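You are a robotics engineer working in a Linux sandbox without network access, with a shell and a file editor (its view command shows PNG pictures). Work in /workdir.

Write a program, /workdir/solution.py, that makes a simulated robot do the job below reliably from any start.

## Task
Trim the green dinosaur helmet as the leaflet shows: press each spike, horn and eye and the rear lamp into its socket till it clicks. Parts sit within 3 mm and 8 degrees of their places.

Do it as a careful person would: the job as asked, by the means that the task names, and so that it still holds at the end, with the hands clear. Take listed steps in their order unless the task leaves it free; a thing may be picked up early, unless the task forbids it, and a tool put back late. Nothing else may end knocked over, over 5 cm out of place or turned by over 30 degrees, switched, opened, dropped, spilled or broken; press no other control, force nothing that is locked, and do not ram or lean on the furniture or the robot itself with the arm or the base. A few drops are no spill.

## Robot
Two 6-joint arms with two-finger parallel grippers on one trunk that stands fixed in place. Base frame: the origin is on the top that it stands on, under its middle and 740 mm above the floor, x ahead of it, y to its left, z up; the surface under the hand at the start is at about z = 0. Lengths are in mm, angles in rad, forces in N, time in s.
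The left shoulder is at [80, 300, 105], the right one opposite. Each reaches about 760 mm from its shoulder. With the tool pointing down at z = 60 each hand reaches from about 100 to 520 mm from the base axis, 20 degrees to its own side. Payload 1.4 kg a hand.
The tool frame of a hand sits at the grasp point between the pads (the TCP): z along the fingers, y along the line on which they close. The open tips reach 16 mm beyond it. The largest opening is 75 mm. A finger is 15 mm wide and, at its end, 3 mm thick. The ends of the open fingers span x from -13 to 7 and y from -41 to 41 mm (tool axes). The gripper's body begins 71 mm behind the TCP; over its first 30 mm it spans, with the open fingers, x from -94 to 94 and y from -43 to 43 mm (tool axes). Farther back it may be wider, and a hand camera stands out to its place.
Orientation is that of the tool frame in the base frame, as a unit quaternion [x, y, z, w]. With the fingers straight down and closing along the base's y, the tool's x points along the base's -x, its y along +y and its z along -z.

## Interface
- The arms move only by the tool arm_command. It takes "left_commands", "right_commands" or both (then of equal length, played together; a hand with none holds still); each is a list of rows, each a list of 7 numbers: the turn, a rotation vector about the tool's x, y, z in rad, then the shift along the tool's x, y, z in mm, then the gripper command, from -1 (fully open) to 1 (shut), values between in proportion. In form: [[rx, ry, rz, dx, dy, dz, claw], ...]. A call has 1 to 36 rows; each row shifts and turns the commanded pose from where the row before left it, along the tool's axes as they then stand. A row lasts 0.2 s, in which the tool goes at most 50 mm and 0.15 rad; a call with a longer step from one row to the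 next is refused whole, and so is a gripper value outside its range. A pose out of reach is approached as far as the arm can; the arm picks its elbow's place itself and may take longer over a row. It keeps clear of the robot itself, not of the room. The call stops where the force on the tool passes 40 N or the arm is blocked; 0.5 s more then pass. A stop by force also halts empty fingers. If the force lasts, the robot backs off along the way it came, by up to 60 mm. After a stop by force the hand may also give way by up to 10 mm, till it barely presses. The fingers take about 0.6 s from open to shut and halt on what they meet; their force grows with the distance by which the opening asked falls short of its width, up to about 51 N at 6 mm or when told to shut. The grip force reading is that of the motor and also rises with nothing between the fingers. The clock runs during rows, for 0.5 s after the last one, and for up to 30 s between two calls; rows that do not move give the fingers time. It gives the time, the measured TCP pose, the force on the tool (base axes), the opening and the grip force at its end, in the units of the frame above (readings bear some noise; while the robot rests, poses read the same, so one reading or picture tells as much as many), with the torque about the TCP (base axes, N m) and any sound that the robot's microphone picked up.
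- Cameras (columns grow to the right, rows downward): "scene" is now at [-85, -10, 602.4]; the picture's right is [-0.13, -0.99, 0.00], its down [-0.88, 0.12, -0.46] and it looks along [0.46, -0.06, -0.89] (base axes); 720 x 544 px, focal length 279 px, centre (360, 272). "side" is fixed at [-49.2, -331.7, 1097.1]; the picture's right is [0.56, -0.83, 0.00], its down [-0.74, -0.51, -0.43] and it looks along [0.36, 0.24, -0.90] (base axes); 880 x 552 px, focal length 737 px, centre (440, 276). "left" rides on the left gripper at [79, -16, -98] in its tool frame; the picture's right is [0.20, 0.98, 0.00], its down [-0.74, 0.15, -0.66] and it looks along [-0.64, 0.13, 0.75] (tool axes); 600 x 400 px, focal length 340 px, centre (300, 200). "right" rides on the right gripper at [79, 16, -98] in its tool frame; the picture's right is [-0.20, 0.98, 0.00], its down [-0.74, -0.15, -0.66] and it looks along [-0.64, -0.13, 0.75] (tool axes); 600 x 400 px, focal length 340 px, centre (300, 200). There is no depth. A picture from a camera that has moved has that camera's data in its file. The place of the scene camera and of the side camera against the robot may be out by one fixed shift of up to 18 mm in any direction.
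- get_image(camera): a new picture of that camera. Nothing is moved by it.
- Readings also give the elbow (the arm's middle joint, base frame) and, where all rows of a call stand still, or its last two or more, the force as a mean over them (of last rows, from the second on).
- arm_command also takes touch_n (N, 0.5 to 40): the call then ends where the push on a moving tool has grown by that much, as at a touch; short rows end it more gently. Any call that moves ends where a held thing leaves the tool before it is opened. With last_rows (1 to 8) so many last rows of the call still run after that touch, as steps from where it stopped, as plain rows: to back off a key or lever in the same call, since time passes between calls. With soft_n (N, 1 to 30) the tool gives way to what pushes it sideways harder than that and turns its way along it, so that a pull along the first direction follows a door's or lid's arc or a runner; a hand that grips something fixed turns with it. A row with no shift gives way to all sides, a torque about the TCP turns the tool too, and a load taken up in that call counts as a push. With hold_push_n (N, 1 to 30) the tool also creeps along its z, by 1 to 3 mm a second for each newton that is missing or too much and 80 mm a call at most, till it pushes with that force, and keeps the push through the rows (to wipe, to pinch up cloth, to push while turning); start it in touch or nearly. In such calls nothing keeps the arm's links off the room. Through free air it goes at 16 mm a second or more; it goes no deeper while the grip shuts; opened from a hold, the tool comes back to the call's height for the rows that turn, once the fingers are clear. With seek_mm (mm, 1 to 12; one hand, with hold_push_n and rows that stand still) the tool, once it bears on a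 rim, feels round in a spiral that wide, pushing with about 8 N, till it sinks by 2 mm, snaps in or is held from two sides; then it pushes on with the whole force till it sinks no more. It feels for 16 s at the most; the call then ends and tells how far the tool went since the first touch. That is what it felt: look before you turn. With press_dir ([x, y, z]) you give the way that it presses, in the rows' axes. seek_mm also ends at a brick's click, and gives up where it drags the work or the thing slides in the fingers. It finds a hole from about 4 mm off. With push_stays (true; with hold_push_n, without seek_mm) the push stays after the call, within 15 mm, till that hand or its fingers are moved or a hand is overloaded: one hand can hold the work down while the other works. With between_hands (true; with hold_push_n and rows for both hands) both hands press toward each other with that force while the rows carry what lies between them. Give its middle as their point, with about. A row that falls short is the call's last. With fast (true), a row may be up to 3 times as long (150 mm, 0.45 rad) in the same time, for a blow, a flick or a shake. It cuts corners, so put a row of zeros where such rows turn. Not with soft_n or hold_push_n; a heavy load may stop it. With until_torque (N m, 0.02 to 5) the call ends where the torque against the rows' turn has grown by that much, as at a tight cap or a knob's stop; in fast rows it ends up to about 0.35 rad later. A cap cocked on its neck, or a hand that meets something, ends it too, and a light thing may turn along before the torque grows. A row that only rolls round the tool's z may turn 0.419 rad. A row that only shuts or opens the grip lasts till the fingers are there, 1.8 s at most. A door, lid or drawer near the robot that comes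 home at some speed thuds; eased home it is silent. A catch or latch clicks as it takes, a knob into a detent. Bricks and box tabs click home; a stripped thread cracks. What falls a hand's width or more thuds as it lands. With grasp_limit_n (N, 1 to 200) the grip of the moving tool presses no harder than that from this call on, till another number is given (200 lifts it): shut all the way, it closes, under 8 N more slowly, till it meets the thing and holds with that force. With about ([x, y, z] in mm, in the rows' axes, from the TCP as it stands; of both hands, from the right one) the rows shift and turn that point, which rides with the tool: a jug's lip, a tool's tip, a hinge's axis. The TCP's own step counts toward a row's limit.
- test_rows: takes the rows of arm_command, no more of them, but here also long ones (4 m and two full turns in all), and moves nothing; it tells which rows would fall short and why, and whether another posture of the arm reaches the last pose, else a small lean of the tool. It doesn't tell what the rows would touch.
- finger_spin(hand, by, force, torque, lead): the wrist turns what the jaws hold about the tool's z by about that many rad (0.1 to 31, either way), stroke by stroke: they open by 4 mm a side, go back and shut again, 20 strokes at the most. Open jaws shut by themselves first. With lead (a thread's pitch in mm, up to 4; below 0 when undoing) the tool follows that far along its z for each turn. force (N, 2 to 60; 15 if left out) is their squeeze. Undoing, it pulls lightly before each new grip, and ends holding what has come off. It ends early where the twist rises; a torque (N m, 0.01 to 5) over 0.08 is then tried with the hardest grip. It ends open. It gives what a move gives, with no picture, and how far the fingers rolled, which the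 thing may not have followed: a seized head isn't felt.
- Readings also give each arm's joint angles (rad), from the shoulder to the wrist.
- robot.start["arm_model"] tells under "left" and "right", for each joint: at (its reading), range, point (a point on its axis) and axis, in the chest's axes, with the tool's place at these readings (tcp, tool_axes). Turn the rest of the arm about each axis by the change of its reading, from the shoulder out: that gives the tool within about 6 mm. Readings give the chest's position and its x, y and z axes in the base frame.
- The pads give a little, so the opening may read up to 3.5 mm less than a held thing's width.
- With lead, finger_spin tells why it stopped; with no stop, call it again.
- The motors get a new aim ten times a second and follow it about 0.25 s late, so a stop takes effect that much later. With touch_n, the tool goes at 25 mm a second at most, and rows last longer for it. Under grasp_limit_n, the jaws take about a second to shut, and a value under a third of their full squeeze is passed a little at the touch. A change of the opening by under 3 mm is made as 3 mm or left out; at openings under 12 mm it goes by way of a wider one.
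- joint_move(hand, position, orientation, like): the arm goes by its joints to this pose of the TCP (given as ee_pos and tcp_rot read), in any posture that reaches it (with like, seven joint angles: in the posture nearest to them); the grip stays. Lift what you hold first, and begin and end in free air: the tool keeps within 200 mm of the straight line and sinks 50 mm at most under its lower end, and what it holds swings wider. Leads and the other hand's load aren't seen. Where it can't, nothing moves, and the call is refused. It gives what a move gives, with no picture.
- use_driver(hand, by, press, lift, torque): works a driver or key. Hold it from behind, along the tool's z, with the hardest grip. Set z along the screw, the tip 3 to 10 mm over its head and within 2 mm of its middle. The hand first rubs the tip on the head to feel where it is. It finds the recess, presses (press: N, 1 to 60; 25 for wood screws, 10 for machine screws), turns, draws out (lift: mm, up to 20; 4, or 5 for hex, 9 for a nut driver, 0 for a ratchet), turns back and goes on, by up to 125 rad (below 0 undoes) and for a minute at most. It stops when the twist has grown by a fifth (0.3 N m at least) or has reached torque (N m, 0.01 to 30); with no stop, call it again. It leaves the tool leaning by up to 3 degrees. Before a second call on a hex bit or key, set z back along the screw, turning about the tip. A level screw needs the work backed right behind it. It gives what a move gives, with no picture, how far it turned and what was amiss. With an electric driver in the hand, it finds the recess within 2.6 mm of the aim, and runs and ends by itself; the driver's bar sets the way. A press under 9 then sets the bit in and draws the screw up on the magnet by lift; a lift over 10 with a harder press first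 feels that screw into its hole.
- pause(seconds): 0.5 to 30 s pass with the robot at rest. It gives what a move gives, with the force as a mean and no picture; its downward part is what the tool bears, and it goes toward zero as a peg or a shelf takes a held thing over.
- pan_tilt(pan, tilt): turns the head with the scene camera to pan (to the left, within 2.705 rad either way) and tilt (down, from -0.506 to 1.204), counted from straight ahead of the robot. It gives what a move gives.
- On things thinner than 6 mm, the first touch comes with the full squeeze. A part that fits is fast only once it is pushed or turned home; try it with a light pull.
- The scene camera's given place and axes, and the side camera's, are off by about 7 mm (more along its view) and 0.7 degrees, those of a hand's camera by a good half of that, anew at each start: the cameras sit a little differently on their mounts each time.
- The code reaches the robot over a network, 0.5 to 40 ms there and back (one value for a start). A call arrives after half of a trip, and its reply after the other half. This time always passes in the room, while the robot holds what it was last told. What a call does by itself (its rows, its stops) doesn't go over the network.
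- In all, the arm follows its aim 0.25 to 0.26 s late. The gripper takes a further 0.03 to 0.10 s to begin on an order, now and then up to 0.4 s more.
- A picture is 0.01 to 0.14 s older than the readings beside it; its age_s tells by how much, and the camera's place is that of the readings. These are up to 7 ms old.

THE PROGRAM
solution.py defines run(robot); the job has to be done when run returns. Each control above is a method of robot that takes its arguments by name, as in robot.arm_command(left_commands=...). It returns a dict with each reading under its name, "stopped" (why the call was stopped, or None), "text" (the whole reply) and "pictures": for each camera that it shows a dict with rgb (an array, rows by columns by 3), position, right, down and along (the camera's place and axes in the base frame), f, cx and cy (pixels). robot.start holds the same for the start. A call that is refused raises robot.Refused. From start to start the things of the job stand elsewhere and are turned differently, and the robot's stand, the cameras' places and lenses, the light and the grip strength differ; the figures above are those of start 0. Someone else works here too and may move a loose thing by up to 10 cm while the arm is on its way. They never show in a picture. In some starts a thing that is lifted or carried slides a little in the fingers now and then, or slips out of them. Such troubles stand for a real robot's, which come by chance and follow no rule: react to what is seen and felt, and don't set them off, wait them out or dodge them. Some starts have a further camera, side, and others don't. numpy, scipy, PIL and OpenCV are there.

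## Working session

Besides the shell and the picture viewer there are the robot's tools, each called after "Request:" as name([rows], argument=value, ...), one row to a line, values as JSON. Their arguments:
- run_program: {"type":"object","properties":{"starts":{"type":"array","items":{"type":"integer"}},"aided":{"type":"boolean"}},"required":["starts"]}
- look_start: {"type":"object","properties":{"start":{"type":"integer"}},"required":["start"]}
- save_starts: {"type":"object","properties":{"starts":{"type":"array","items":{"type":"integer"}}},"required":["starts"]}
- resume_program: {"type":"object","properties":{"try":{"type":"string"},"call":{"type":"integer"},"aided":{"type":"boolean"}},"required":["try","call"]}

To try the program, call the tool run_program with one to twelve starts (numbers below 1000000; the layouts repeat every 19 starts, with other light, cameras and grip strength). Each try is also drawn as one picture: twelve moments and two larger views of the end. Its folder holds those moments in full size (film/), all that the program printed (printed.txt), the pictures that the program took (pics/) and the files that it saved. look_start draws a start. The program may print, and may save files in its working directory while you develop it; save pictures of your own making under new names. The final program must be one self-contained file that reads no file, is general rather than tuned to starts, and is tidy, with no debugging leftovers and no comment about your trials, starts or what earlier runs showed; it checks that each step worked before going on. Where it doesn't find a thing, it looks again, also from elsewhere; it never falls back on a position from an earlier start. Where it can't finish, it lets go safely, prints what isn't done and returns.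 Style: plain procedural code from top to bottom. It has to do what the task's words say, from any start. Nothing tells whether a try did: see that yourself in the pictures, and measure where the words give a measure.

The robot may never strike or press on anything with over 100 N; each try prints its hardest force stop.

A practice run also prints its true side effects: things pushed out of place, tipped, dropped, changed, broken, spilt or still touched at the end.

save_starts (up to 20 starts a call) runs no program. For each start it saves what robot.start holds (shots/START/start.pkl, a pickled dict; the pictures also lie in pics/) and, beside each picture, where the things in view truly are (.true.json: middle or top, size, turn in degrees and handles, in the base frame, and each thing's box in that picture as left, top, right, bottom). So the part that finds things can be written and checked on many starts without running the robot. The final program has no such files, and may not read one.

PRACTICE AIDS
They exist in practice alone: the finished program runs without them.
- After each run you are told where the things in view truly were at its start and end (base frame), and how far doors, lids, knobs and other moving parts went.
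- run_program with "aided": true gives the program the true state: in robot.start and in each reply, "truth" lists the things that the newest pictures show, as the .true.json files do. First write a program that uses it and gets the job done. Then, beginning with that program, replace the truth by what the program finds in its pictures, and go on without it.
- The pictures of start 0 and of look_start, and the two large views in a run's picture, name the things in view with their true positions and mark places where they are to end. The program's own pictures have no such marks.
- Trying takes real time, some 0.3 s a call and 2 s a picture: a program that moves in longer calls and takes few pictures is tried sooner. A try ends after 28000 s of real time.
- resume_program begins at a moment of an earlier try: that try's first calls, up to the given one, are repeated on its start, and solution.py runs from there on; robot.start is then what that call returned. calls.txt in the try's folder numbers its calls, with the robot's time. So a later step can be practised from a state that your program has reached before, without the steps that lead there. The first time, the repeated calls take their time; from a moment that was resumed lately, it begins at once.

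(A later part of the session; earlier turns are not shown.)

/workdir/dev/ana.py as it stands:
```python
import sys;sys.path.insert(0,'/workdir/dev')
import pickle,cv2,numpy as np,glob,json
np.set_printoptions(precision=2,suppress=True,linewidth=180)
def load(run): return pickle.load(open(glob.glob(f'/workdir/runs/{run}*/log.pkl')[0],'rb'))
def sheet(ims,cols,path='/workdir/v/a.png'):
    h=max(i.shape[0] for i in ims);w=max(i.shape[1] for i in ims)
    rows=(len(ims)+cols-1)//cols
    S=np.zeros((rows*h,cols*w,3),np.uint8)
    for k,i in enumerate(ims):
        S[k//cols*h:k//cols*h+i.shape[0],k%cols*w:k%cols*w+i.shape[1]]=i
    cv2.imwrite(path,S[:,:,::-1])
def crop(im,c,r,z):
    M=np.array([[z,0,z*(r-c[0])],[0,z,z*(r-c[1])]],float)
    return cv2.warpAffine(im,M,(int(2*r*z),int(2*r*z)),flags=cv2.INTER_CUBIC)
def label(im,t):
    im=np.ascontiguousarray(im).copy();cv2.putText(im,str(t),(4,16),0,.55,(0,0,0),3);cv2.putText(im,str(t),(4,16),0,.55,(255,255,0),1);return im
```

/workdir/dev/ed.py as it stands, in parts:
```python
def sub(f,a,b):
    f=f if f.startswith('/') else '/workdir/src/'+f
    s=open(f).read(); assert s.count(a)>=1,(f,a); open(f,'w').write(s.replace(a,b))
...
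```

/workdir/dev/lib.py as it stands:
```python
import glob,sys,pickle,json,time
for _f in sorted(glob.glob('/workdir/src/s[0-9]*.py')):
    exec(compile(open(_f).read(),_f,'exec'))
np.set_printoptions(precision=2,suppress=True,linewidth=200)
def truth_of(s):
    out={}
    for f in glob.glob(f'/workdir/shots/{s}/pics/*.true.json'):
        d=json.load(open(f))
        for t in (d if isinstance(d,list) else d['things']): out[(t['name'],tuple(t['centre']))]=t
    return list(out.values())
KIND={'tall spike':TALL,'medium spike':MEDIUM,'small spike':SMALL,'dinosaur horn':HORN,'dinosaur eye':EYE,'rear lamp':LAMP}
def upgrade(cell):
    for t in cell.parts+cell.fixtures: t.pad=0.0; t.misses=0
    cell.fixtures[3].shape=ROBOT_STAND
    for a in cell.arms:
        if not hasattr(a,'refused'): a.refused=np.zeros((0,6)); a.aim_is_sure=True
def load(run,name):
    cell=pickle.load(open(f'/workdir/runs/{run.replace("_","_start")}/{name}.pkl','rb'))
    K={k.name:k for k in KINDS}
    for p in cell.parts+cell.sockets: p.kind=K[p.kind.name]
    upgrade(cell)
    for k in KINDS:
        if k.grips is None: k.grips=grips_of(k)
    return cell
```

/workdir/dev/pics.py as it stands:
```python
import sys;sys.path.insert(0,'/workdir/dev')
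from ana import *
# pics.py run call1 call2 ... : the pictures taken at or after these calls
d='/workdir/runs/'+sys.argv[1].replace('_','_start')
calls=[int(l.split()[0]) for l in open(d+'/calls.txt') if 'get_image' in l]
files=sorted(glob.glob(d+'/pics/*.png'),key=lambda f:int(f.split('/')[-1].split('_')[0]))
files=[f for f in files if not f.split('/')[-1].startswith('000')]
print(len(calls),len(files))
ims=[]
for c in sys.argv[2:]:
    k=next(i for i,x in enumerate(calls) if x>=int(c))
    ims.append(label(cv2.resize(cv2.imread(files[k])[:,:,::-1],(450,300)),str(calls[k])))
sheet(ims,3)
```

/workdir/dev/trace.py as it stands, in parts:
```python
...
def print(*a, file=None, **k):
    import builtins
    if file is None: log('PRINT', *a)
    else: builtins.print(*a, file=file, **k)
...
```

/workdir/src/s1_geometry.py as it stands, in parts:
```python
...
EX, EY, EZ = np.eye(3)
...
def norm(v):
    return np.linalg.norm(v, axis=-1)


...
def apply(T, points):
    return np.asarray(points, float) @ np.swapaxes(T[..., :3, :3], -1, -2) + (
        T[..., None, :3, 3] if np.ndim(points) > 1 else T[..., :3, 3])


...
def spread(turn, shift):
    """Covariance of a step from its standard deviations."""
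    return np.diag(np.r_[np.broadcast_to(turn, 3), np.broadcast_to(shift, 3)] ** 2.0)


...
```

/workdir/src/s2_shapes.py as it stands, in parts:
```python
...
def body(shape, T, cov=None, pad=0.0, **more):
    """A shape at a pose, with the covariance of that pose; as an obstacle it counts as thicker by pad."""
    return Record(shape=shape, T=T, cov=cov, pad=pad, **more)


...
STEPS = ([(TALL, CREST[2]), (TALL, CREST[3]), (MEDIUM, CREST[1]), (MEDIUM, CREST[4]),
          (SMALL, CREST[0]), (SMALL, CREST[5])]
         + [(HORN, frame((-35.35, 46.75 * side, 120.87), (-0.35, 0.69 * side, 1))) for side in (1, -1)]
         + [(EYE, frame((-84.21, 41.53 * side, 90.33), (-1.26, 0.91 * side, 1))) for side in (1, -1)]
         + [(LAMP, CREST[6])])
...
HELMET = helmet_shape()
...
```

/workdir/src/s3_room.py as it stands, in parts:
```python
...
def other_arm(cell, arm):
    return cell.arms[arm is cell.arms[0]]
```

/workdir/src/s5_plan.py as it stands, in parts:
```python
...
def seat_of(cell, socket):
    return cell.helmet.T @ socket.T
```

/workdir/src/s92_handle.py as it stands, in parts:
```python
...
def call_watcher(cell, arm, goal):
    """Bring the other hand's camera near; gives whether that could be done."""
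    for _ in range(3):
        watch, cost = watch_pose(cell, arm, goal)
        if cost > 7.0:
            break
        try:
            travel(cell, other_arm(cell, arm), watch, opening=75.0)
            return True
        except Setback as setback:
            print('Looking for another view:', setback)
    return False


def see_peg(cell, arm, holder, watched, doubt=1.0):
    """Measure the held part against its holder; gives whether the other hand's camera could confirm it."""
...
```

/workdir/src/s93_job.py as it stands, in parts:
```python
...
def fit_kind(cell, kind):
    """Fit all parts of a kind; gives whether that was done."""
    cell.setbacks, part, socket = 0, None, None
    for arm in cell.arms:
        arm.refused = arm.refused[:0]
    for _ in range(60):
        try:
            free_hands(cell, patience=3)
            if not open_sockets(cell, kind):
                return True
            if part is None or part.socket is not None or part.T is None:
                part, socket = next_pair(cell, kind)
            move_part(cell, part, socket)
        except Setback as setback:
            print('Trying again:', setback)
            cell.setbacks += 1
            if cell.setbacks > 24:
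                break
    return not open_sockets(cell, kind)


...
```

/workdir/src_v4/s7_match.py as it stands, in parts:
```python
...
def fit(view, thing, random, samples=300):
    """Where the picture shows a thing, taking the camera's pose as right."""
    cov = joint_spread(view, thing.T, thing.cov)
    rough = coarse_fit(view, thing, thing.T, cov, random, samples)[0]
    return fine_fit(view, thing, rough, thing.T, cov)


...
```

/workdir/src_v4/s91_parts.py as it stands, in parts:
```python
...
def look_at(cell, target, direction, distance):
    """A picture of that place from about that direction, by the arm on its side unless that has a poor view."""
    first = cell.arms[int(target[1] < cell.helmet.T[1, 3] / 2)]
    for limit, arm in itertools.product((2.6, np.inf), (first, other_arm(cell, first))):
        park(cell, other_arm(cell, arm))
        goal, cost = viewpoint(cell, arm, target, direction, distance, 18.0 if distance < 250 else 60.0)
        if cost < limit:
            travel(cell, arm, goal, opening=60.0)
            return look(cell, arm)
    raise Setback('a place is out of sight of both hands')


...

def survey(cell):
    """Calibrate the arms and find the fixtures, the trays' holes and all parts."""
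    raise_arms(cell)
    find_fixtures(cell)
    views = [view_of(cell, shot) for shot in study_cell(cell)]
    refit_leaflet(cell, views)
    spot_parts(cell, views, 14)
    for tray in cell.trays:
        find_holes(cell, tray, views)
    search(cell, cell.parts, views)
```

View /workdir/v/a.png

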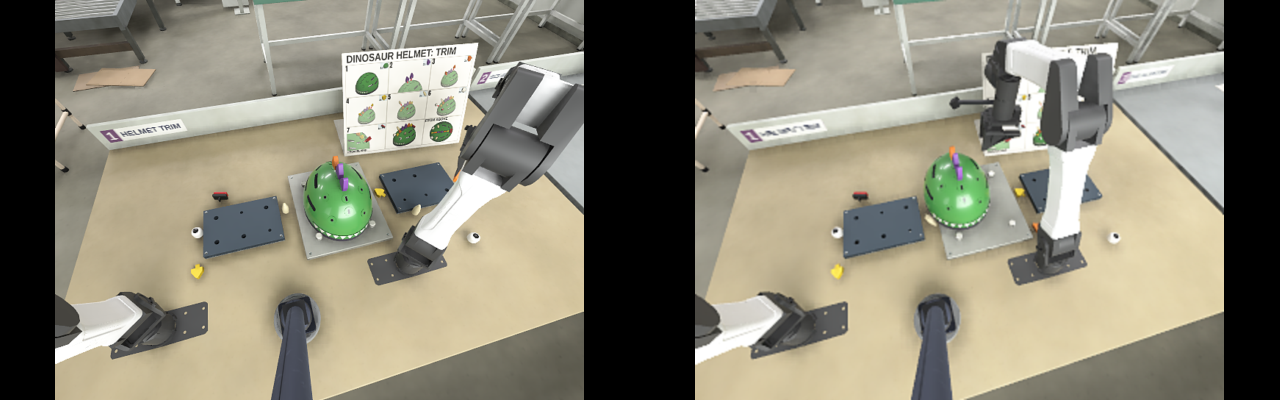

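```bash
cd /workdir; ls runs/024_start25/pics | sort -n | head -16 | tr '\n' ' '; python dev/pics.py 024_25 356 359 362 367; python - <<'E'
import pickle,numpy as np
np.set_printoptions(precision=1,suppress=True,linewidth=200)
for s in pickle.load(open('/workdir/runs/024_start25/sends.pkl','rb'))[:8]:
    print(s[0],s[1],s[2],s[3],np.degrees(s[4]),'->',np.degrees(s[7]),s[8],len(s[6]))
E
grep -n "" runs/018_start25/calls.txt | sed -n '349,356p'; grep -E " #(34[0-9]|35[0-9]) " runs/018_start25/trace.txt | cut -c1-150
```

```text
406_right.json 406_right.png 411_right.json 411_right.png 415_right.json 415_right.png 418_right.json 418_right.png 422_right.json 422_right.png 428_right.json 428_right.png 432_right.json 432_right.png 434_right.json 434_right.png 379 255
364 right travel follow [ -3.8  24.4  78.7  82.4  77.1 112.7] -> [-4.5 20.  99.4 59.8 81.  94.2] [-0.7, 0.1, 1.0] 6
366 right travel follow [-4.5 20.  99.4 59.8 81.  94.2] -> [-4.5 18.2 95.  65.7 81.2 94. ] [-0.4, 0.8, -0.9] 3
368 right travel follow [-4.5 18.2 95.  65.7 81.2 94. ] -> [-12.6  20.3  96.6  65.1  64.1  84.5] [-0.7, -0.2, 1.2] 5
371 right travel follow [-12.6  20.3  96.6  65.1  64.1  84.5] -> [  2.5  27.1  78.   81.1  87.7 103. ] [-1.0, 0.3, -0.5] 7
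374 right travel follow [  2.5  27.1  78.   81.1  87.7 103. ] -> [-16.8  -4.9 123.8  82.5  84.1 -31.3] [0.2, 0.0, 1.1] 22
376 right travel follow [-16.8  -4.9 123.8  82.5  84.1 -31.3] -> [-16.7  -5.4 123.1  83.5  84.1 -31.3] [-0.1, -0.6, -1.6] 1
378 right travel follow [-16.7  -5.4 123.1  83.5  84.1 -31.3] -> [-34.3 -20.2  88.1  58.9  90.8  -1.1] [0.2, 0.8, -1.2] 15
380 right travel follow [-34.3 -20.2  88.1  58.9  90.8  -1.1] -> [-29.    5.8 123.2  81.9  89.   36.8] [-0.3, -0.4, -0.4] 16
349:349 1042.4 s get_image
350:350 1043.8 s arm_command
351:351 1046.7 s arm_command
352:352 1047.9 s joint_move
353:353 1052.2 s arm_command
354:354 1052.3 s get_image
355:355 1061.2 s arm_command
356:356 1061.2 s get_image
 1036 #342  anchor blue 0.80/163 hand [ 0.4 -0.7 -0.2][-1.6  0.7  0.8] thing  
 1036 #342  anchor orange 0.77/58 hand [-0.0 -0.0 -0.0][-0.0 -0.0 -0.0] thing [0.8 0.3 0.7][0.4 1.1 0.0] ov165
 1038 #344  anchor blue 0.81/160 hand [ 0.1 -0.3  0.2][-0.5 -0.2  0.1] thing  
 1038 #344  anchor orange 0.72/69 hand [-0.0  0.1 -0.0][0.1 0.1 0.1] thing [ 0.5 -0.2  0.4][-0.1 -0.0 -0.2] ov166
 1040 #346   settle 2 0.9
 1042 #349  held 0.76/37 w11.0 change [-0.5  0.1 -0.3][ 0.2 -0.5 -0.8] vs plan [-0.5 -0.0 -0.3][-0.3 -0.5 -0.8] ov167
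 1042 #349 DELIVER medium spike right w12 p5 c0.0 ->S 1.7 [ 215.2 -167.1  129.3]
 1047 #351 HEARD ['heard: thud']
 1047 #351 STOP stopped in row 12 (right hand): the held thing left the tool; the commanded pose is now the measured one
 1047 #351 SETBACK the right arm was stopped: stopped in row 12 (right hand): the held thing left the tool; the commanded pose is now the measured one
 1047 #351 PRINT Trying again: the right arm was stopped: stopped in row 12 (right hand): the held thing left the tool; the commanded pose is now the 
 1052 #354 search [ 220.0 -495.0   24.0]
 1052 #354  examine horn 0.54 [ 325.6 -499.4   30.4] ov168
 1052 #354  examine eye 0.21 [ 204.7 -517.0   32.9] ov169
 1052 #354  examine horn 0.40 [  58.9 -386.0    9.5] ov170
 1061 #356 search [ 265.0 -450.0   24.0]
 1061 #356  examine eye 0.24 [ 328.5 -337.8   27.7] ov171
 1061 #356  examine horn 0.33 [ 333.1 -498.7   27.3] ov172
 1061 #356  examine eye 0.22 [ 181.2 -288.6   28.1] ov173
 1061 #356  examine horn 0.39 [ 198.0 -521.4   30.6] ov174
 1074 #358 search [ 190.0 -570.0   24.0]
 1074 #358  examine eye 0.23 [ 328.1 -337.1   27.7] ov175
 1074 #358  examine eye 0.20 [ 207.7 -518.8   32.9] ov176
 1074 #358  examine horn 0.35 [ 323.2 -528.5   26.5] ov177
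 1074 #358  examine eye 0.20 [ 180.4 -288.6   28.1] ov178
```

View /workdir/v/a.png

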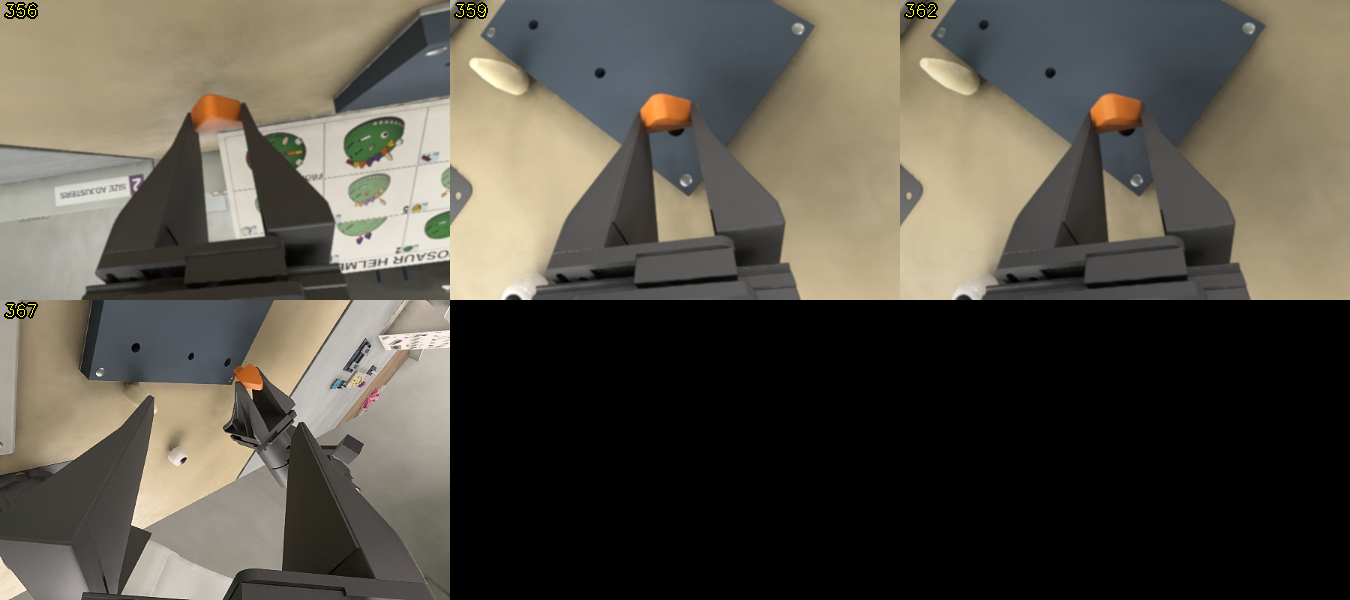

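```bash
cd /workdir; cat src/s90_fixtures.py src/s6_views.py
```

```text
# ---------------------------------------------------------------- colours
# A tint is log(red / green) and log(blue / green), counted from the table's, with the distance that still matches.

TINTS = {'purple': (0.31, 0.78, 0.3), 'orange': (0.46, -0.62, 0.28), 'yellow': (0.05, -0.85, 0.3),
         'red': (0.95, 0.17, 0.5), 'green': (-0.6, -0.4, 0.3), 'blue': (-0.19, 0.3, 0.1),
         'paper': (-0.05, 0.13, 0.13), 'pale': (-0.05, 0.08, 0.17)}


def window(view, size):
    """A square of pixels about that wide on the table."""
    return np.ones((int(size * view.f / (view.C[2, 3] + 40)) | 1,) * 2, np.uint8)


def tinted(view, tint):
    """How well each pixel has that tint. Paper must also be brighter than the table, a pale part than its rim."""
    red, green, blue = np.moveaxis(np.log(cv2.GaussianBlur(np.float32(view.rgb), (0, 0), 0.8) + 8), 2, 0)
    tints = np.dstack([red - green, blue - green])
    table = (norm(tints - np.float32([0.09, -0.22])) < 0.11) & (green > 4.0)
    tints -= np.median(tints[table][::7], 0) if table.sum() > 500 else np.float32([0.08, -0.2])
    match = np.float32(norm(tints - np.float32(TINTS[tint][:2])) < TINTS[tint][2])
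    if tint not in ('paper', 'pale'):
        return match
    weight = np.float32((norm(tints) < 0.05) & table) + 1e-4
    redness, level = (cv2.blur(weight * layer, (101, 101)) / cv2.blur(weight, (101, 101))
                      for layer in (tints[..., 0], green))
    if tint == 'paper':
        return match * (green - level > 0.09)
    whiteness = np.clip(redness - tints[..., 0], 0, 0.06)
    relief = cv2.morphologyEx(np.maximum(green + 2.5 * whiteness, level - 0.5), cv2.MORPH_TOPHAT, window(view, 40))
    return match * np.minimum(relief / 0.3, 1) * np.minimum(whiteness / 0.025, 1)


# ---------------------------------------------------------------- the things that stay where they are

TABLE_SPOTS = grid(np.arange(-20, 720, 15), np.arange(-780, 500, 15), (0,))


def search_table(view, tint, patch, half, taken=()):
    """Pose on the table at which a flat patch of a thing best covers the pixels of its tint."""
    votes = 2 * tinted(view, tint) - 1
    for thing, _ in view.blockers:
        votes[footprint(view, thing) > 0] = 0
    square = grid(*[np.linspace(-1, 1, 6)] * 2)
    ring = square[abs(square).max(1) == 1]
    points = apply(patch, np.insert(np.r_[square * 0.85 * half, ring * (np.array(half) + 20)], 2, 0, axis=1))
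    spots = TABLE_SPOTS[[all(norm(spot - thing.T[:3, 3]) > 200 for thing in taken) for spot in TABLE_SPOTS]]
    poses = pose(rot(EZ, np.radians(np.arange(-24, 25, 6)))[:, None], spots).reshape(-1, 4, 4)
    scores = []
    for some in np.array_split(poses, 9):
        pixels = project(view, apply(some, points))
        seen = sample(votes, pixels) * in_picture(view, pixels)
        scores.append(seen[:, :len(square)].mean(1) - np.maximum(seen[:, len(square):], 0).mean(1))
    scores = np.concatenate(scores)
    return poses[scores.argmax()], scores.max()


def scene_view(cell, pan, tilt):
    note(cell, cell.robot.pan_tilt(pan=pan, tilt=tilt))
    picture = cell.robot.get_image(camera='scene')['pictures']['scene']
    blockers = [(arm_body(arm, true_joints(arm), 0.0), 5.0) for arm in cell.arms]
    return new_view(picture, frame(picture['position'], picture['along'], picture['right']), spread(0.012, 11.0),
                    blockers, cell.parts)


def find_fixture(cell, view, shape, tint, patch, half, taken=()):
    T, cover = search_table(view, tint, patch, half, taken)
    if cover < 0.25:
        raise Setback(f'nothing {tint} of the right size is in sight')
    tries = [fit(view, body(shape, T, spread((0.002, 0.002, 0.07), (12, 12, 0.5))), cell.random, 800) for _ in range(4)]
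    T = max(tries, key=lambda found: found.score).T
    T = frame(on_level(view, project(view, T[:3, 3]), 0.0), EZ, T[:3, 0])
    cov = spread((0.004, 0.004, 0.035), (14, 14, 0.7))
    return body(shape, T, cov, first_T=T, first_cov=cov, holes=TRAY_HOLES)


def find_fixtures(cell):
    """Find the helmet, the two trays and the leaflet with the head's camera."""
    for pan, tilt in ((-0.25, 1.0), (-0.55, 0.9), (0.1, 0.9), (-0.25, 0.7)):
        view = scene_view(cell, pan, tilt)
        try:
            helmet = find_fixture(cell, view, HELMET, 'green', pose(p=(8, 0, 75)), (95, 80))
            leaflet = find_fixture(cell, view, LEAFLET, 'paper', LEAFLET_FACE, LEAFLET_HALF)
            trays = []
            for _ in range(2):
                trays.append(find_fixture(cell, view, TRAY, 'blue', pose(p=(0, 0, TRAY_TOP)), TRAY_HALF, trays))
        except Setback:
            continue
        cell.helmet, cell.leaflet, cell.trays, cell.jig = helmet, leaflet, trays, body(JIG, helmet.T)
        cell.fixtures = [helmet, cell.jig, leaflet, body(ROBOT_STAND, np.eye(4))] + trays
        return view
    raise Setback('the helmet, its trays and the leaflet were not all found')


def refit_leaflet(cell, views):
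    leaflet = cell.leaflet
    for view in sorted(views, key=lambda view: -len(outline(view, leaflet, leaflet.T, 10.0)[0]))[:5]:
        found = fit(view, leaflet, cell.random, 600)
        if found.score > 0.5 and found.count > 80:
            adopt(view, leaflet, found, camera=False)


def find_holes(cell, tray, views):
    """Measure the dark spots of a tray; the large ones, and those in which a spike stands, take a spike's tab."""
    square, large, marks = grid(np.arange(-12, 13), np.arange(-12, 13), (0,)), [], []
    for hole in TRAY_HOLES:
        points = apply(tray.T, hole + square)
        shades = [sample(view.rgb, project(view, points))[:, 2] for view in views
                  if norm(points[0] - view.C[:3, 3]) < 520 and not covered(view, points[::52] + EZ).any()]
        area = np.median([(shade < 0.62 * np.median(shade)).sum() for shade in shades]) if shades else 0
        taken = any(norm(part.T[:3, 3] - points.mean(0)) < 6 for part in cell.parts
                    if part.T is not None and not part.kind.round)
        if taken or 72 < area < 170:
            large.append(hole)
        if taken or 20 < area < 170:
            marks.append(mark(turned((6.0 if taken or area > 72 else 4.0, 0)) + hole, EZ, 'hole'))
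    tray.holes, tray.shape = large, TRAY + marks


def raise_arms(cell):
    """Lift both hands straight up and draw them back, out of the way and out of the head's sight."""
    for arm in cell.arms:
        rise = joints_for(arm, shifted(tool_pose(arm), np.arange(10, 120, 10)[:, None] * EZ))
        rise = np.r_[[true_joints(arm)], rise[~np.isnan(rise).any(1)]]
        follow(cell, arm, np.r_[rise, joint_line(rise[-1], PARK)], 35.0)


# ---------------------------------------------------------------- looking with a hand

def take_shot(cell, arm):
    other = other_arm(cell, arm)
    return Record(arm=arm, q=arm.q, opening=arm.opening, other=arm_in_sight(other, true_joints(other)),
                  picture=cell.robot.get_image(camera=arm.name)['pictures'][arm.name])


def view_of(cell, shot):
    """A hand's picture, placed by all that is known of its arm by now."""
    arm = shot.arm
    q, slopes = shot.q + joint_errors(arm.side, shot.q, arm.errors), camera_slopes(arm, shot.q)[1]
    hand = body(hand_shape(shot.opening), forward(arm, q)[0], spread(1e-5, 1e-3))
    upper_arm = body(arm_body(arm, q, 0.0).shape[-1:], np.eye(4))
    blockers = [(hand, 1.5), (upper_arm, 1.0), *zip(shot.other, (2.5, 5.0))] + [(thing, 0.0) for thing in cell.fixtures]
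    view = new_view(shot.picture, hand.T @ camera_mount(arm.side, arm.errors),
                    slopes @ arm.errors_cov @ slopes.T + play_spread(slopes), blockers, cell.parts)
    view.hand = hand
    if arm.held is not None:
        arm.held.T = hand.T @ arm.in_hand
    return view


def look(cell, arm):
    return view_of(cell, take_shot(cell, arm))


def learn_from(cell, shot):
    """Add what a picture shows of the fingers, the helmet and the trays to the arm's sights."""
    arm, view = shot.arm, view_of(cell, shot)
    own = new_view(shot.picture, camera_mount(arm.side, arm.errors), arm.errors_cov[6:12, 6:12] + spread(0.001, 0.4), [])
    found = fit(own, body(view.hand.shape, np.eye(4), view.hand.cov), cell.random, 800)
    if found.score > 0.65:
        arm.sights.append(Record(q=shot.q, thing=None, seen=inv(own.C) @ found.T, told=found.told / 3, misfit=None))
    for thing in [cell.helmet] + cell.trays:
        found = fit(view, thing, cell.random, 1000)
        if found.score > 0.45 and found.count > 120:
            arm.sights.append(Record(q=shot.q, thing=thing, seen=inv(view.C) @ found.T, told=found.told, misfit=None))
            adopt(view, thing, found)
            view.hand.T = view.C @ inv(camera_mount(arm.side, arm.errors))
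    calibrate(cell)
    cell.jig.T = frame(cell.helmet.T[:3, 3] * (1, 1, 0), EZ, cell.helmet.T[:3, 0])


def study_cell(cell):
    """Look at the helmet from many postures and over the table; gives the shots."""
    shots, layer = [], body([solid(box((-50, -800, 0), (750, 550, 58)))], np.eye(4))
    for arm in cell.arms:
        side, middle = arm.side, cell.helmet.T[:3, 3]
        tour = [(middle + 70 * EZ, (x, y * side, z), distance, roll) for x, y, z, distance, roll in [
            (-0.5, 0.5, 1, 360, 0), (-1, 0.1, 0.9, 330, 1.2), (-0.6, 1, 0.7, 330, -1.2), (-0.1, 1, 0.45, 420, 0),
            (0.2, 1, 0.9, 330, 1.2), (0, 0.1, 1, 300, -1.2), (-0.6, -0.3, 1, 330, 0)]]
        tour += [(middle + (x, y * side, 60), (-0.1, 0, 1), 330, None)
                 for x, y in ((150, 170), (-120, 150), (-100, 400), (130, 400))]
        for stop, (target, direction, distance, roll) in enumerate(tour):
            cell.fixtures.append(layer)
            goal = viewpoint(cell, arm, target, direction, distance, 60 if stop < 2 else 35, cell.helmet, roll)[0]
            try:
                if goal is not None:
                    travel(cell, arm, goal, opening=75.0 if stop < 3 else 11.0)
            except Setback:
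                goal = None
            cell.fixtures.pop()
            if goal is not None:
                shots.append(take_shot(cell, arm))
                learn_from(cell, shots[-1])
        park(cell, arm)
    calibrate(cell, 4)
    return shots


# ---------------------------------------------------------------- pictures

def camera_mount(side, errors):
    right, down, along = [(0.2035 * side, 0.979, 0), (-0.738, 0.1535 * side, -0.657), (-0.6435, 0.134 * side, 0.754)]
    return nudged(frame((78.6, -16.3 * side, -98.0), along, right), errors[..., 6:12])


def camera_pose(side, q, errors):
    chain = Record(side=side, base=calibrated_base(side, errors))
    return forward(chain, q + joint_errors(side, q, errors))[0] @ camera_mount(side, errors)


def hidden(eye, points, obstacles, margin=0.0, short=3.0, beyond=False):
    """Which points an obstacle hides from the eye (or, with beyond, also backs)."""
    blocked = np.zeros(len(points), bool)
    eye = np.broadcast_to(eye, points.shape)
    for thing in obstacles:
        local = inv(thing.T)
        start, end = apply(local, eye), apply(local, points)
        for piece in solids(thing.shape):
            middle = (piece.points.min(0) + piece.points.max(0)) / 2
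            near = norm(np.cross(middle - start, unit(end - start))) < norm(piece.points - middle).max() + margin
            if near.any():
                slope = (end - start)[near] @ piece.normals.T + 1e-9
                cross = (piece.reach + margin - start[near] @ piece.normals.T) / slope
                enter, leave = np.where(slope < 0, cross, 0).max(1), np.where(slope > 0, cross, 9).min(1)
                blocked[near] |= enter < np.minimum(leave, 9 if beyond else 1 - short / norm(end - start)[near])
    return blocked


def hidden_share(eyes, points, obstacles):
    """For each eye, the share of the points that it can't see."""
    rays = np.repeat(eyes, len(points), 0), np.tile(points, (len(eyes), 1))
    return hidden(*rays, obstacles).reshape(len(eyes), -1).mean(1)


def best_eye(arm, target, eyes, costs, obstacles, room, roll=None):
    """Tool pose that puts the hand's camera at the cheapest eye for which there is room; its cost."""
    over_fingers = rot(EX, -0.17 - 25 / norm(eyes - target).mean())
    rolls = pose(rot(EZ, np.arange(20) * np.pi / 10) @ over_fingers) @ inv(camera_mount(arm.side, arm.errors))
    tools = frame(eyes, target - eyes, (1, 0.3, 0.01))[:, None] @ rolls
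    q = inverse(arm, tools)
    effort = norm((q - true_joints(arm)) * JOINT_LEVERS) / 1200 if roll is None else 0.4 * abs(q[..., 5] - roll)
    usable = (joint_margin(arm, q) > 0.08) & (q[..., 2] > 0.55) & (eyes[:, None, 2] > 60)
    costs = np.where(usable, costs[:, None] + effort, np.inf).ravel()
    order = np.argsort(costs)[:np.isfinite(costs).sum()]
    for first in range(0, len(order), 150):
        batch = order[first:first + 150]
        free = batch[arm_clearance(arm, q.reshape(-1, 6)[batch], tool_balls(arm), obstacles, room + 1) > room]
        if len(free):
            return tools.reshape(-1, 4, 4)[free[0]], costs[free[0]]
    return None, np.inf


def viewpoint(cell, arm, target, direction, distance, room=25.0, subject=None, roll=None):
    """Tool pose from which the hand's camera has a free sight of the target from about that direction; its cost."""
    obstacles = obstacles_for(cell, arm)
    directions = unit(unit(direction) + cell.random.normal(0, 1, (160, 3)) * np.linspace(0, 0.6, 160)[:, None])
    eyes = target + distance * cell.random.uniform(0.9, 1.15, (160, 1)) * directions
    rim = np.r_[[(0, 0, 0)], 14 * np.eye(3), -14 * np.eye(3)[:2]]
    blocked = hidden_share(eyes, target + rim, [thing for thing in obstacles if thing is not subject])
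    return best_eye(arm, target, eyes, 2.5 * norm(directions - unit(direction)) + 4 * blocked, obstacles, room, roll)


def arm_in_sight(arm, q):
    """The hand and the rest of an arm as they block a camera's sight."""
    return body(hand_shape(arm.opening), forward(arm, q)[0]), body(arm_body(arm, q, 0.0).shape[1:], np.eye(4))


def new_view(picture, C, cov, blockers, parts=()):
    """A picture with its camera's pose, how unsure that is, and what may hide things: (body, margin) and parts."""
    return Record(rgb=picture['rgb'], f=picture['f'], C=C, cov=cov, blockers=blockers, parts=parts,
                  centre=np.array([picture['cx'], picture['cy']]) - 0.5, layers={}, shaded=False)


def covered(view, points, but=None, by_parts=True):
    """Which points something other than that thing hides."""
    blocked = ~in_picture(view, project(view, points))
    for other, margin in view.blockers + [(part, 0.5) for part in view.parts if by_parts and part.T is not None]:
        if other is not but and not blocked.all():
            blocked[~blocked] = hidden(view.C[:3, 3], points[~blocked], [other], margin, 0.5 if margin > 0 else 4.0)
    return blocked


def footprint(view, thing):
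    """The pixels that a thing covers."""
    mask = np.zeros(view.rgb.shape[:2], np.uint8)
    for piece in solids(thing.shape):
        ends = apply(thing.T, piece.edges.reshape(-1, 3)).reshape(-1, 2, 3)
        points = np.linspace(ends[:, 0], ends[:, 1], 9).reshape(-1, 3)
        points = points[apply(inv(view.C), points)[:, 2] > 40]
        if len(points):
            cv2.fillConvexPoly(mask, cv2.convexHull(np.int32(project(view, points))), 1)
    return mask


def project(view, points):
    local = apply(inv(view.C), points)
    return local[..., :2] / np.maximum(local[..., 2:], 1.0) * view.f + view.centre


def in_picture(view, pixels, border=3):
    return ((pixels > border) & (pixels < np.array(view.rgb.shape[1::-1]) - 1 - border)).all(-1)


def on_level(view, pixels, z):
    """Where the rays through the pixels come down to that height."""
    rays = np.insert((np.asarray(pixels) - view.centre) / view.f, 2, 1.0, axis=-1) @ view.C[:3, :3].T
    return view.C[:3, 3] + rays * (z - view.C[2, 3]) / np.minimum(rays[..., 2:], -1e-3)


def sample(image, pixels):
    places = pixels.reshape(-1, pixels.shape[-2], 2).astype(np.float32)
    values = cv2.remap(image, places, None, cv2.INTER_LINEAR, borderMode=cv2.BORDER_REPLICATE)
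    return values.reshape(pixels.shape[:-1] + image.shape[2:])
```

```bash
cd /workdir; cat src/s7_match.py src/s8_calibrate.py
```

```text
# ---------------------------------------------------------------- matching outlines to a picture
# Each paint has a mix of red, green and blue in which it is brighter than what surrounds it, and the step in
# that mix that makes a fair edge. Cream is so near to the table's colour that a step either way counts; so is
# white in the shade of a hand.

PAINTS = {'purple': ((0.3, -1.2, 0.8), 12), 'orange': ((1.0, -0.4, -0.9), 14), 'yellow': ((0.4, 0.6, -1.5), 14),
          'red': ((1.0, -1.2, -0.1), 12), 'white': ((-0.3, 0.0, 1.0), 7), 'black': ((-0.5, -0.4, -0.1), 12),
          'cream': ((0.4, 0.4, 0.2), 4), 'green': ((-0.9, 1.0, -0.1), 7), 'socket': ((0.5, -1.0, 0.5), 8),
          'vent': ((0.5, -1.0, 0.5), 8), 'blue': ((-1.0, 0.0, 0.8), 7), 'hole': ((0.0, -0.4, -0.6), 7),
          'paper': ((0.2, 0.2, 0.6), 10)}


def paint_drop(view, paint, pixels, normals, reach):
    """How much a paint's mix drops across each pixel, in units of a fair edge."""
    if (paint, reach) not in view.layers:
        mix, fair = PAINTS[paint]
        layer = np.float32(view.rgb) @ np.float32(mix) / fair
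        view.layers[paint, reach] = cv2.GaussianBlur(layer, (0, 0), 0.2 + 0.5 * reach)
    layer = view.layers[paint, reach]
    return sample(layer, pixels - reach * normals) - sample(layer, pixels + reach * normals)


def edge_steps(view, paints, pixels, normals, reach):
    """How clear an edge of its paint the picture has at each pixel."""
    steps = np.zeros(pixels.shape[:-1], np.float32)
    for paint in set(paints):
        where = pixels[..., paints == paint, :], normals[paints == paint], reach
        step = paint_drop(view, paint, *where)
        if paint == 'cream' or paint == 'white' and view.shaded:
            step = np.maximum(step, abs(paint_drop(view, 'cream', *where)) * (1.0 if paint == 'cream' else 0.6))
        steps[..., paints == paint] = step
    return steps


def outline(view, thing, T, spacing):
    """Points of a thing's visible outline, their outward directions in the picture and their paints."""
    eye = apply(inv(T), view.C[:3, 3])
    points, planes, paints = [np.zeros((0, 3))], [np.zeros((0, 3))], []
    for piece in thing.shape:
        if piece.paint is None or piece.facing is not None and unit(eye - piece.points[0]) @ piece.facing < 0.35:
            continue
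        edges = piece.edges
        if piece.facing is None:
            edges = edges[(piece.faces @ np.append(eye, 1)).prod(1) < 0]
        a, b = edges[:, 0] - eye, edges[:, 1] - eye
        along = np.r_[0, np.cumsum(norm(unit(a) - unit(b))) * view.f]
        count = int(along[-1] / spacing) + 4 if len(edges) else 0
        edge, share = np.divmod(np.interp((np.arange(count) + 0.5) / max(count, 1) * along[-1], along, range(len(along))), 1)
        a, b = a[edge.astype(int)], b[edge.astype(int)]
        found, plane = eye + a + share[:, None] * (b - a), np.cross(a, b)
        plane *= np.sign(plane @ (eye - piece.points.mean(0)))[:, None]
        keep = np.ones(count, bool)
        for other in solids(thing.shape) if piece.facing is None else []:
            if other is not piece:
                keep &= ~hidden(eye, found, [body([other], np.eye(4))], 0.3, 0.5, beyond=other.paint == piece.paint)
        points.append(found[keep])
        planes.append(plane[keep])
        paints += [piece.paint] * keep.sum()
    points, paints = apply(T, np.vstack(points)), np.array(paints, str)
    normals = unit((np.vstack(planes) @ T[:3, :3].T @ view.C[:3, :3])[:, :2])
    keep = ~covered(view, points, getattr(thing, 'stands_for', thing))
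    outlines = [outline(view, part, T @ part.socket.T, spacing) for part in getattr(thing, 'trim', ())]
    return [np.concatenate(all_of) for all_of in zip((points[keep], normals[keep], paints[keep]), *outlines)]


def pixel_slopes(view, T, points):
    """How the points' pixels move with a step of the thing's pose."""
    local = apply(inv(view.C), points)
    lens = np.concatenate([np.broadcast_to(np.eye(2), (len(points), 2, 2)), -local[:, :2, None] / local[:, 2:, None]], 2)
    moves = np.concatenate([-skew(points - T[:3, 3]), np.broadcast_to(np.eye(3), (len(points), 3, 3))], 2)
    return view.f / local[:, 2:, None] * lens @ view.C[:3, :3].T @ moves


def support(steps):
    return steps / (1 + abs(steps))


def coarse_fit(view, thing, T, cov, random, samples):
    """Search the poses that the covariance allows, from coarse to fine; gives the best and its score."""
    points, normals, paints = outline(view, thing, T, 5.0)
    if len(points) < 8:
        return T, -1.0
    few = random.permutation(len(points))[:160]
    points, normals, paints = points[few], normals[few], paints[few]
    pixels, slopes = project(view, points), pixel_slopes(view, T, points) @ np.linalg.cholesky(cov)
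    middle, shape = np.zeros(6), np.eye(6)
    for _ in range(6):
        blur = np.sqrt(((np.einsum('ni,nij->nj', normals, slopes) @ shape) ** 2).sum(1).mean())
        tries = middle + np.r_[[np.zeros(6)], random.normal(0, 1.2, (samples, 6))] @ shape.T
        moved = pixels + (tries @ slopes.reshape(-1, 6).T).reshape(len(tries), -1, 2)
        steps = edge_steps(view, paints, moved, normals, 2 if blur < 6 else 4 if blur < 14 else 8)
        scores = (support(steps / 2) * in_picture(view, moved, 0)).mean(1) - 0.004 * (tries ** 2).sum(1)
        best = tries[np.argsort(-scores)[:max(samples // 25, 10)]]
        middle, shape = best[:3].mean(0), np.linalg.cholesky(np.cov(best.T) + 0.15 * shape @ shape.T)
        if blur < 2.0:
            break
    return nudged(T, np.linalg.cholesky(cov) @ best[0]), scores.max()


def nearest_edges(view, points, normals, paints, reach):
    """How many pixels outward of each point the picture has its edge, and how clear that is."""
    offsets = np.arange(-reach - 1, reach + 1.1, 0.5)
    pixels = project(view, points) + offsets[:, None, None] * normals
    beside = np.array([-1, 0, 1])[:, None, None, None] * normals[:, ::-1] * (1.2, -1.2)
    steps = edge_steps(view, paints, pixels + beside, normals, 1).mean(0)
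    before, here, after = steps[:-2], steps[1:-1], steps[2:]
    liking = support(here) * ((here >= before) & (here > after)) * np.exp(-0.5 * (offsets[1:-1, None] / reach) ** 2)
    at = liking.argmax(0), np.arange(len(points))
    bend = np.minimum(before[at] - 2 * here[at] + after[at], -1e-6)
    misses = offsets[1:-1][at[0]] + 0.25 * np.clip((before[at] - after[at]) / bend, -2, 2)
    return misses, np.where(liking[at] > 0, support(here[at]), 0)


def fine_fit(view, thing, T, expected, cov):
    """Pull the outline onto the nearest edges; gives the pose, what the edges tell of it and how well they fit.

    Blur and shading make each paint look a little larger or smaller than it is, which must not count as depth.
    """
    for turn, reach in enumerate((4.0, 3.0, 2.5, 2.0, 1.5, 1.5)):
        if turn % 2 == 0:
            points, normals, paints = outline(view, thing, T, 3.0)
            local = apply(inv(T), points)
        if len(points) < 12:
            return Record(T=expected, told=np.zeros((6, 6)), score=0.0, count=0)
        points = apply(T, local)
        blur = np.hypot(0.45, 0.2 * view.f / norm(points - view.C[:3, 3]))
        misses, strength = nearest_edges(view, points, normals, paints, reach)
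        weights = (strength / blur) ** 2 / (1 + (misses / (0.8 * reach * blur)) ** 2) * min(1.0, 150 / len(points))
        slopes = np.einsum('ni,nij->nj', normals, pixel_slopes(view, T, points))
        weighted = slopes * weights[:, None]
        for same in paints == np.unique(paints)[:, None]:
            shares = weights[same] / (weights[same].sum() + 0.4 ** -2)
            misses[same] -= shares @ misses[same]
            weighted[same] -= np.outer(shares, weighted[same].sum(0))
        told, prior = weighted.T @ slopes, np.linalg.inv(cov)
        pull = slopes.T @ (weights * misses) + prior @ step_between(T, expected)
        T = nudged(T, np.linalg.solve(told + prior, pull))
    return Record(T=T, told=told, score=(strength * np.exp(-0.125 * (misses / blur) ** 2)).mean(), count=len(points))


def joint_spread(view, T, cov):
    arm = lever(T[:3, 3] - view.C[:3, 3])
    return cov + arm @ view.cov @ arm.T


def fit(view, thing, random, samples=300):
    """Where the picture shows a thing, taking the camera's pose as right."""
    cov = joint_spread(view, thing.T, thing.cov)
    rough = coarse_fit(view, thing, thing.T, cov, random, samples)[0]
    return fine_fit(view, thing, rough, thing.T, cov)


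def adopt(view, thing, found, camera=True):
    """Share what a fit found between the thing's pose and the camera's, by how unsure each was."""
    arm, cov = lever(thing.T[:3, 3] - view.C[:3, 3]), joint_spread(view, thing.T, thing.cov)
    gain = np.linalg.solve(np.eye(6) + found.told @ cov, found.told)
    thing.T = nudged(thing.T, thing.cov @ np.linalg.solve(cov, step_between(thing.T, found.T)))
    thing.cov = thing.cov - thing.cov @ gain @ thing.cov
    if camera:
        view.C = thing.T @ inv(found.T) @ view.C
        view.cov = view.cov - view.cov @ arm.T @ gain @ arm @ view.cov


# ---------------------------------------------------------------- calibration
# Every sight of the helmet or a tray ties an arm's readings to where its camera truly was; every sight of the
# fingers ties the camera to the hand.

JOINT_PLAY = 0.002


def camera_slopes(arm, q):
    """Camera poses at these readings, and how they move with the arm's errors."""
    nudge = np.r_[[0 * ERRORS_SPREAD], np.diag(ERRORS_SPREAD * 1e-3)]
    poses = camera_pose(arm.side, q[..., None, :] + nudge[:, :1] * 0, arm.errors + nudge)
    slopes = step_between(poses[..., :1, :, :], poses[..., 1:, :, :]) / (ERRORS_SPREAD[:, None] * 1e-3)
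    return poses[..., 0, :, :], np.swapaxes(slopes, -1, -2)


def play_spread(slopes):
    """What no calibration foretells about a camera's pose."""
    return JOINT_PLAY ** 2 * slopes[..., :6] @ np.swapaxes(slopes[..., :6], -1, -2) + spread(0.001, 0.4)


def calibrate(cell, rounds=2):
    """Fit both arms' errors and the poses of the helmet and the trays to all sights so far."""
    things, count = [cell.helmet] + cell.trays, len(ERRORS_SPREAD)
    arm_slots = [slice(count * a, count * (a + 1)) for a in range(2)]
    slots = {id(thing): slice(2 * count + 6 * t, 2 * count + 6 * t + 6) for t, thing in enumerate(things)}
    for _ in range(rounds):
        told = block_diag(*[np.diag(ERRORS_SPREAD ** -2)] * 2, *[np.linalg.inv(thing.first_cov) for thing in things])
        pull = told @ np.concatenate([ERRORS_USUAL - arm.errors for arm in cell.arms]
                                     + [step_between(thing.T, thing.first_T) for thing in things])
        for arm, arm_slot in zip(cell.arms, arm_slots):
            poses, slopes = camera_slopes(arm, np.array([sight.q for sight in arm.sights]).reshape(-1, 6))
            for sight, C, slope in zip(arm.sights, poses, slopes):
                moves = np.zeros((6, len(told)))
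                if sight.thing is None:
                    C, T, play = camera_mount(arm.side, arm.errors), np.eye(4), spread(0.001, 0.2)
                    slope = np.eye(count)[6:12]
                else:
                    T, play = sight.thing.T, play_spread(slope)
                    moves[:, slots[id(sight.thing)]] = -np.eye(6)
                reach, miss = lever(T[:3, 3] - C[:3, 3]), step_between(C @ sight.seen, T)
                moves[:, arm_slot] = reach @ slope
                weight = np.linalg.solve(np.eye(6) + sight.told @ reach @ play @ reach.T, sight.told)
                sight.misfit, new = miss @ weight @ miss, sight.misfit is None
                weight = weight if new else weight / (1 + sight.misfit / 20)
                told += moves.T @ weight @ moves
                pull += moves.T @ weight @ miss
        step, cov = np.linalg.solve(told, pull), np.linalg.inv(told)
        anchor = slots[id(cell.helmet)]
        cov = cov - cov[:, anchor] @ np.linalg.solve(cov[anchor, anchor] + spread(0.002, 1.0), cov[anchor])
        for arm, slot in zip(cell.arms, arm_slots):
            arm.errors, arm.errors_cov = arm.errors + step[slot], cov[slot, slot]
            arm.base = calibrated_base(arm.side, arm.errors)
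        for thing in things:
            slot = slots[id(thing)]
            thing.T, thing.cov = nudged(thing.T, step[slot]), cov[slot, slot]
```

```bash
cd /workdir; cat dev/ed.py; cp -r src src_v5; python - <<'E'
import sys; sys.path.insert(0,'dev')
from ed import *
sub('s91_parts', """    first = cell.arms[int(target[1] < cell.helmet.T[1, 3] / 2)]
    for limit, arm in itertools.product((2.6, np.inf), (first, other_arm(cell, first))):
""", """    first = cell.arms[int(target[1] < cell.helmet.T[1, 3] / 2)]
    free = [arm for arm in (first, other_arm(cell, first)) if arm.held is None]
    for limit, arm in itertools.product((2.6, np.inf), free):
""")
sub('s91_parts', """        except Setback:
            views = []
            continue
        fresh""", """        except Setback:
            views, unseen = [], unseen * (norm(spots - spots[best]) > 50)
            continue
        fresh""")
sub('s91_parts', """def survey(cell):""", """def check_helmet(cell):
    \"\"\"Follow the helmet, with its trim, if it has been shifted or turned; gives whether it is still to be found.\"\"\"
    helmet = cell.helmet
    guesses = [body(HELMET, helmet.T, spread((0.01, 0.01, 0.04), (4, 4, 1)) * doubt ** 2, stands_for=helmet)
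               for doubt in (1, 3, 6, 6)]
    for direction in ((-0.3, 0, 1), (-0.6, 0.5, 1), (-0.6, -0.5, 1)):
        view = look_at(cell, helmet.T[:3, 3] + 190 * EZ, direction, 250.0)
        found = max((fit(view, guess, cell.random, 1500) for guess in guesses), key=lambda found: found.score)
        if found.score > 0.42:
            sockets = np.array([T[:3, 3] for _, T in STEPS])
            if norm(apply(found.T, sockets) - apply(helmet.T, sockets)).max() > 6:
                helmet.T = found.T
                for part in cell.parts:
                    part.T = part.T if part.socket is None else seat_of(cell, part.socket)
            return True
    return False


def survey(cell):""")
sub('s93_job', """    cell.setbacks, part, socket = 0, None, None
""", """    cell.setbacks, checks, part, socket = 0, 0, None, None
""")
sub('s93_job', """                return True
            if part is None""", """                return True
            if checks < cell.setbacks // 3:
                checks += 1
                if not check_helmet(cell):
                    print('The helmet is not to be found upright.')
                    break
            if part is None""")
E
cd dev; cat > w1.py <<'E'
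from lib import *
import lib
E
sed -n 1,60p plan2.py
```

```text
def sub(f,a,b):
    f=f if f.startswith('/') else '/workdir/src/'+f
    s=open(f).read(); assert s.count(a)>=1,(f,a); open(f,'w').write(s.replace(a,b))
def cut(f,a,b,new):
    f=f if f.startswith('/') else '/workdir/src/'+f
    s=open(f).read();i=s.index(a);j=s.index(b,i+1) if b else len(s);open(f,'w').write(s[:i]+new+s[j:])
from lib import *
import copy
BASE=load('016_0','survey');BASE.sights=None
for a in BASE.arms: a.sights=[];a.held=None;a.q=readings_for(a,PARK)
def desc(p):
    if p is None: return 'NONE'
    g=p.part.kind.grips;st=p.station
    if st is None: return 'NOROUTE'
    return f"{p.arm.name[0]}{g.width[p.grip]:.0f}p{np.degrees(g.pitch[p.grip]):.0f}>{'S' if st.socket else 'H' if st.holder else 'T'}"
def make(s,seed):
    r=np.random.default_rng(1000*s+seed);T=truth_of(s);cell=copy.copy(BASE);cell.random=r;cell.setbacks=0
    cell.arms=[copy.copy(a) for a in BASE.arms];fx=[copy.copy(f) for f in BASE.fixtures];cell.fixtures=fx
    cell.helmet,cell.jig,cell.leaflet,cell.trays=fx[0],fx[1],fx[2],fx[4:6]
    h=[t for t in T if t['name']=='dinosaur helmet'][0];l=[t for t in T if t['name']=='leaflet'][0]
    H=pose(rot(EZ,np.radians(h['yaw']+90)),h['centre'][:2]+[0]);cell.helmet.T=cell.jig.T=H
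    cell.leaflet.T=pose(rot(EZ,np.radians(l['yaw']+90)),l['centre'][:2]+[0])
    for t,side in zip(cell.trays,(1,-1)): t.T=H@pose(p=(0,270*side,0))
    cell.sockets=[Record(kind=k,T=T_@pose(p=SEAT*EZ)) for k,T_ in STEPS];cell.parts=[]
    for t in T:
        if t['name'] not in KIND or any(norm(middle_of(p)-t['centre'])<16 and p.kind is KIND[t['name']] for p in cell.parts): continue
        k=KIND[t['name']];c=np.array(t['centre']);rests=k.rests+[np.eye(3)]
        R=min(rests,key=lambda R:abs(np.degrees(np.arccos(np.clip(R[2,2],-1,1)))-t['tilt'])+abs(resting(k,R,np.zeros(3))[2]@(0,0,(k.height-PEG)/2,1)+floor_under(cell,c)-c[2]))
        part=body(k.shape,None,kind=k,socket=None,last_place=None,checked=True,misses=0)
        if k is TALL and c[2]>30: part.T=pose(rot(EZ,np.radians(t['yaw']+90)),(c[0],c[1],18.0))
        else:
          for _ in range(30):
            c2=c+(r.uniform(-70,70,3)*(1,1,0) if seed>=100 and r.random()<.3 else 0)
            part.T=resting(k,rot(EZ,r.uniform(0,7))@R,np.array([c2[0],c2[1],floor_under(cell,c2)]))
            if clearance(apply(part.T,k.probes)+0.5*EZ,0.0,surroundings(cell,part),floor=-9)>0: break
        cell.parts.append(part)
    return cell
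def simulate(cell,s,verbose,paths=False):
    bad=0;line=[]
    for kind in KINDS:
        while open_sockets(cell,kind) and loose_parts(cell,kind):
            t0=time.time();part,socket=next_pair(cell,kind);out=[f'{kind.name[:3]}({part.T[0,3]:.0f},{part.T[1,3]:.0f})t{np.degrees(np.arccos(np.clip(part.T[2,2],-1,1))):.0f}']
            for _ in range(6):
                p=plan_move(cell,part,socket) if 'plan_move' in globals() else plan_transfer(cell,part,socket);out.append(('*' if p and p.part is not part else '')+desc(p))
                if p is None or p.station is None: p=None;break
                if paths: out[-1]+=try_paths(cell,p)
                p.part.T=p.goal
                if p.station.socket: break
            part.T,part.socket=seat_of(cell,socket),socket
            if p is None or not p.station.socket or '!' in ''.join(out): bad+=1;print(s,' '.join(out),flush=True)
            line.append(' '.join(out[1:]))
    if verbose: print(s,' | '.join(line),flush=True)
    return bad
def try_paths(cell,p):
    arm=p.arm;g=p.part.kind.grips;balls=hand_balls(arm.side,g.width[p.grip]+8);obs=obstacles_for(cell,arm);msg=''
    try:
        a=way_out(arm,shifted(p.start@g.T[p.grip],HOVER*EZ),EZ,balls,obs)[-1];way_between(cell,arm,PARK,a,balls,obs)
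        arm.held,arm.in_hand,arm.opening=p.part,inv(g.T[p.grip]),g.width[p.grip];balls,obs=tool_balls(arm),obstacles_for(cell,arm)
        b=way_out(arm,shifted(p.goal@g.T[p.grip],HOVER*p.station.up),p.station.up,balls,obs)[-1];way_between(cell,arm,a,b,balls,obs)
        if 'watch_pose' in globals() and p.station.holder is not None:
            q=arm.q;arm.q=readings_for(arm,joints_for(arm,shifted(p.goal@g.T[p.grip],HOVER*p.station.up)));p.part.T=tool_pose(arm)@arm.in_hand
            try:
                w,c=watch_pose(cell,arm,p.goal);msg=f'w{c:.1f}'
                if w is None: msg='!nowatch'
                else:
                    o=other_arm(cell,arm);way_between(cell,o,PARK,joints_for(o,w),tool_balls(o),obstacles_for(cell,o))Traceback (most recent call last):
  File "<stdin>", line 3, in <module>
  File "/workdir/dev/ed.py", line 3, in sub
    s=open(f).read(); assert s.count(a)>=1,(f,a); open(f,'w').write(s.replace(a,b))
      ~~~~^^^
FileNotFoundError: [Errno 2] No such file or directory: '/workdir/src/s91_parts'
```

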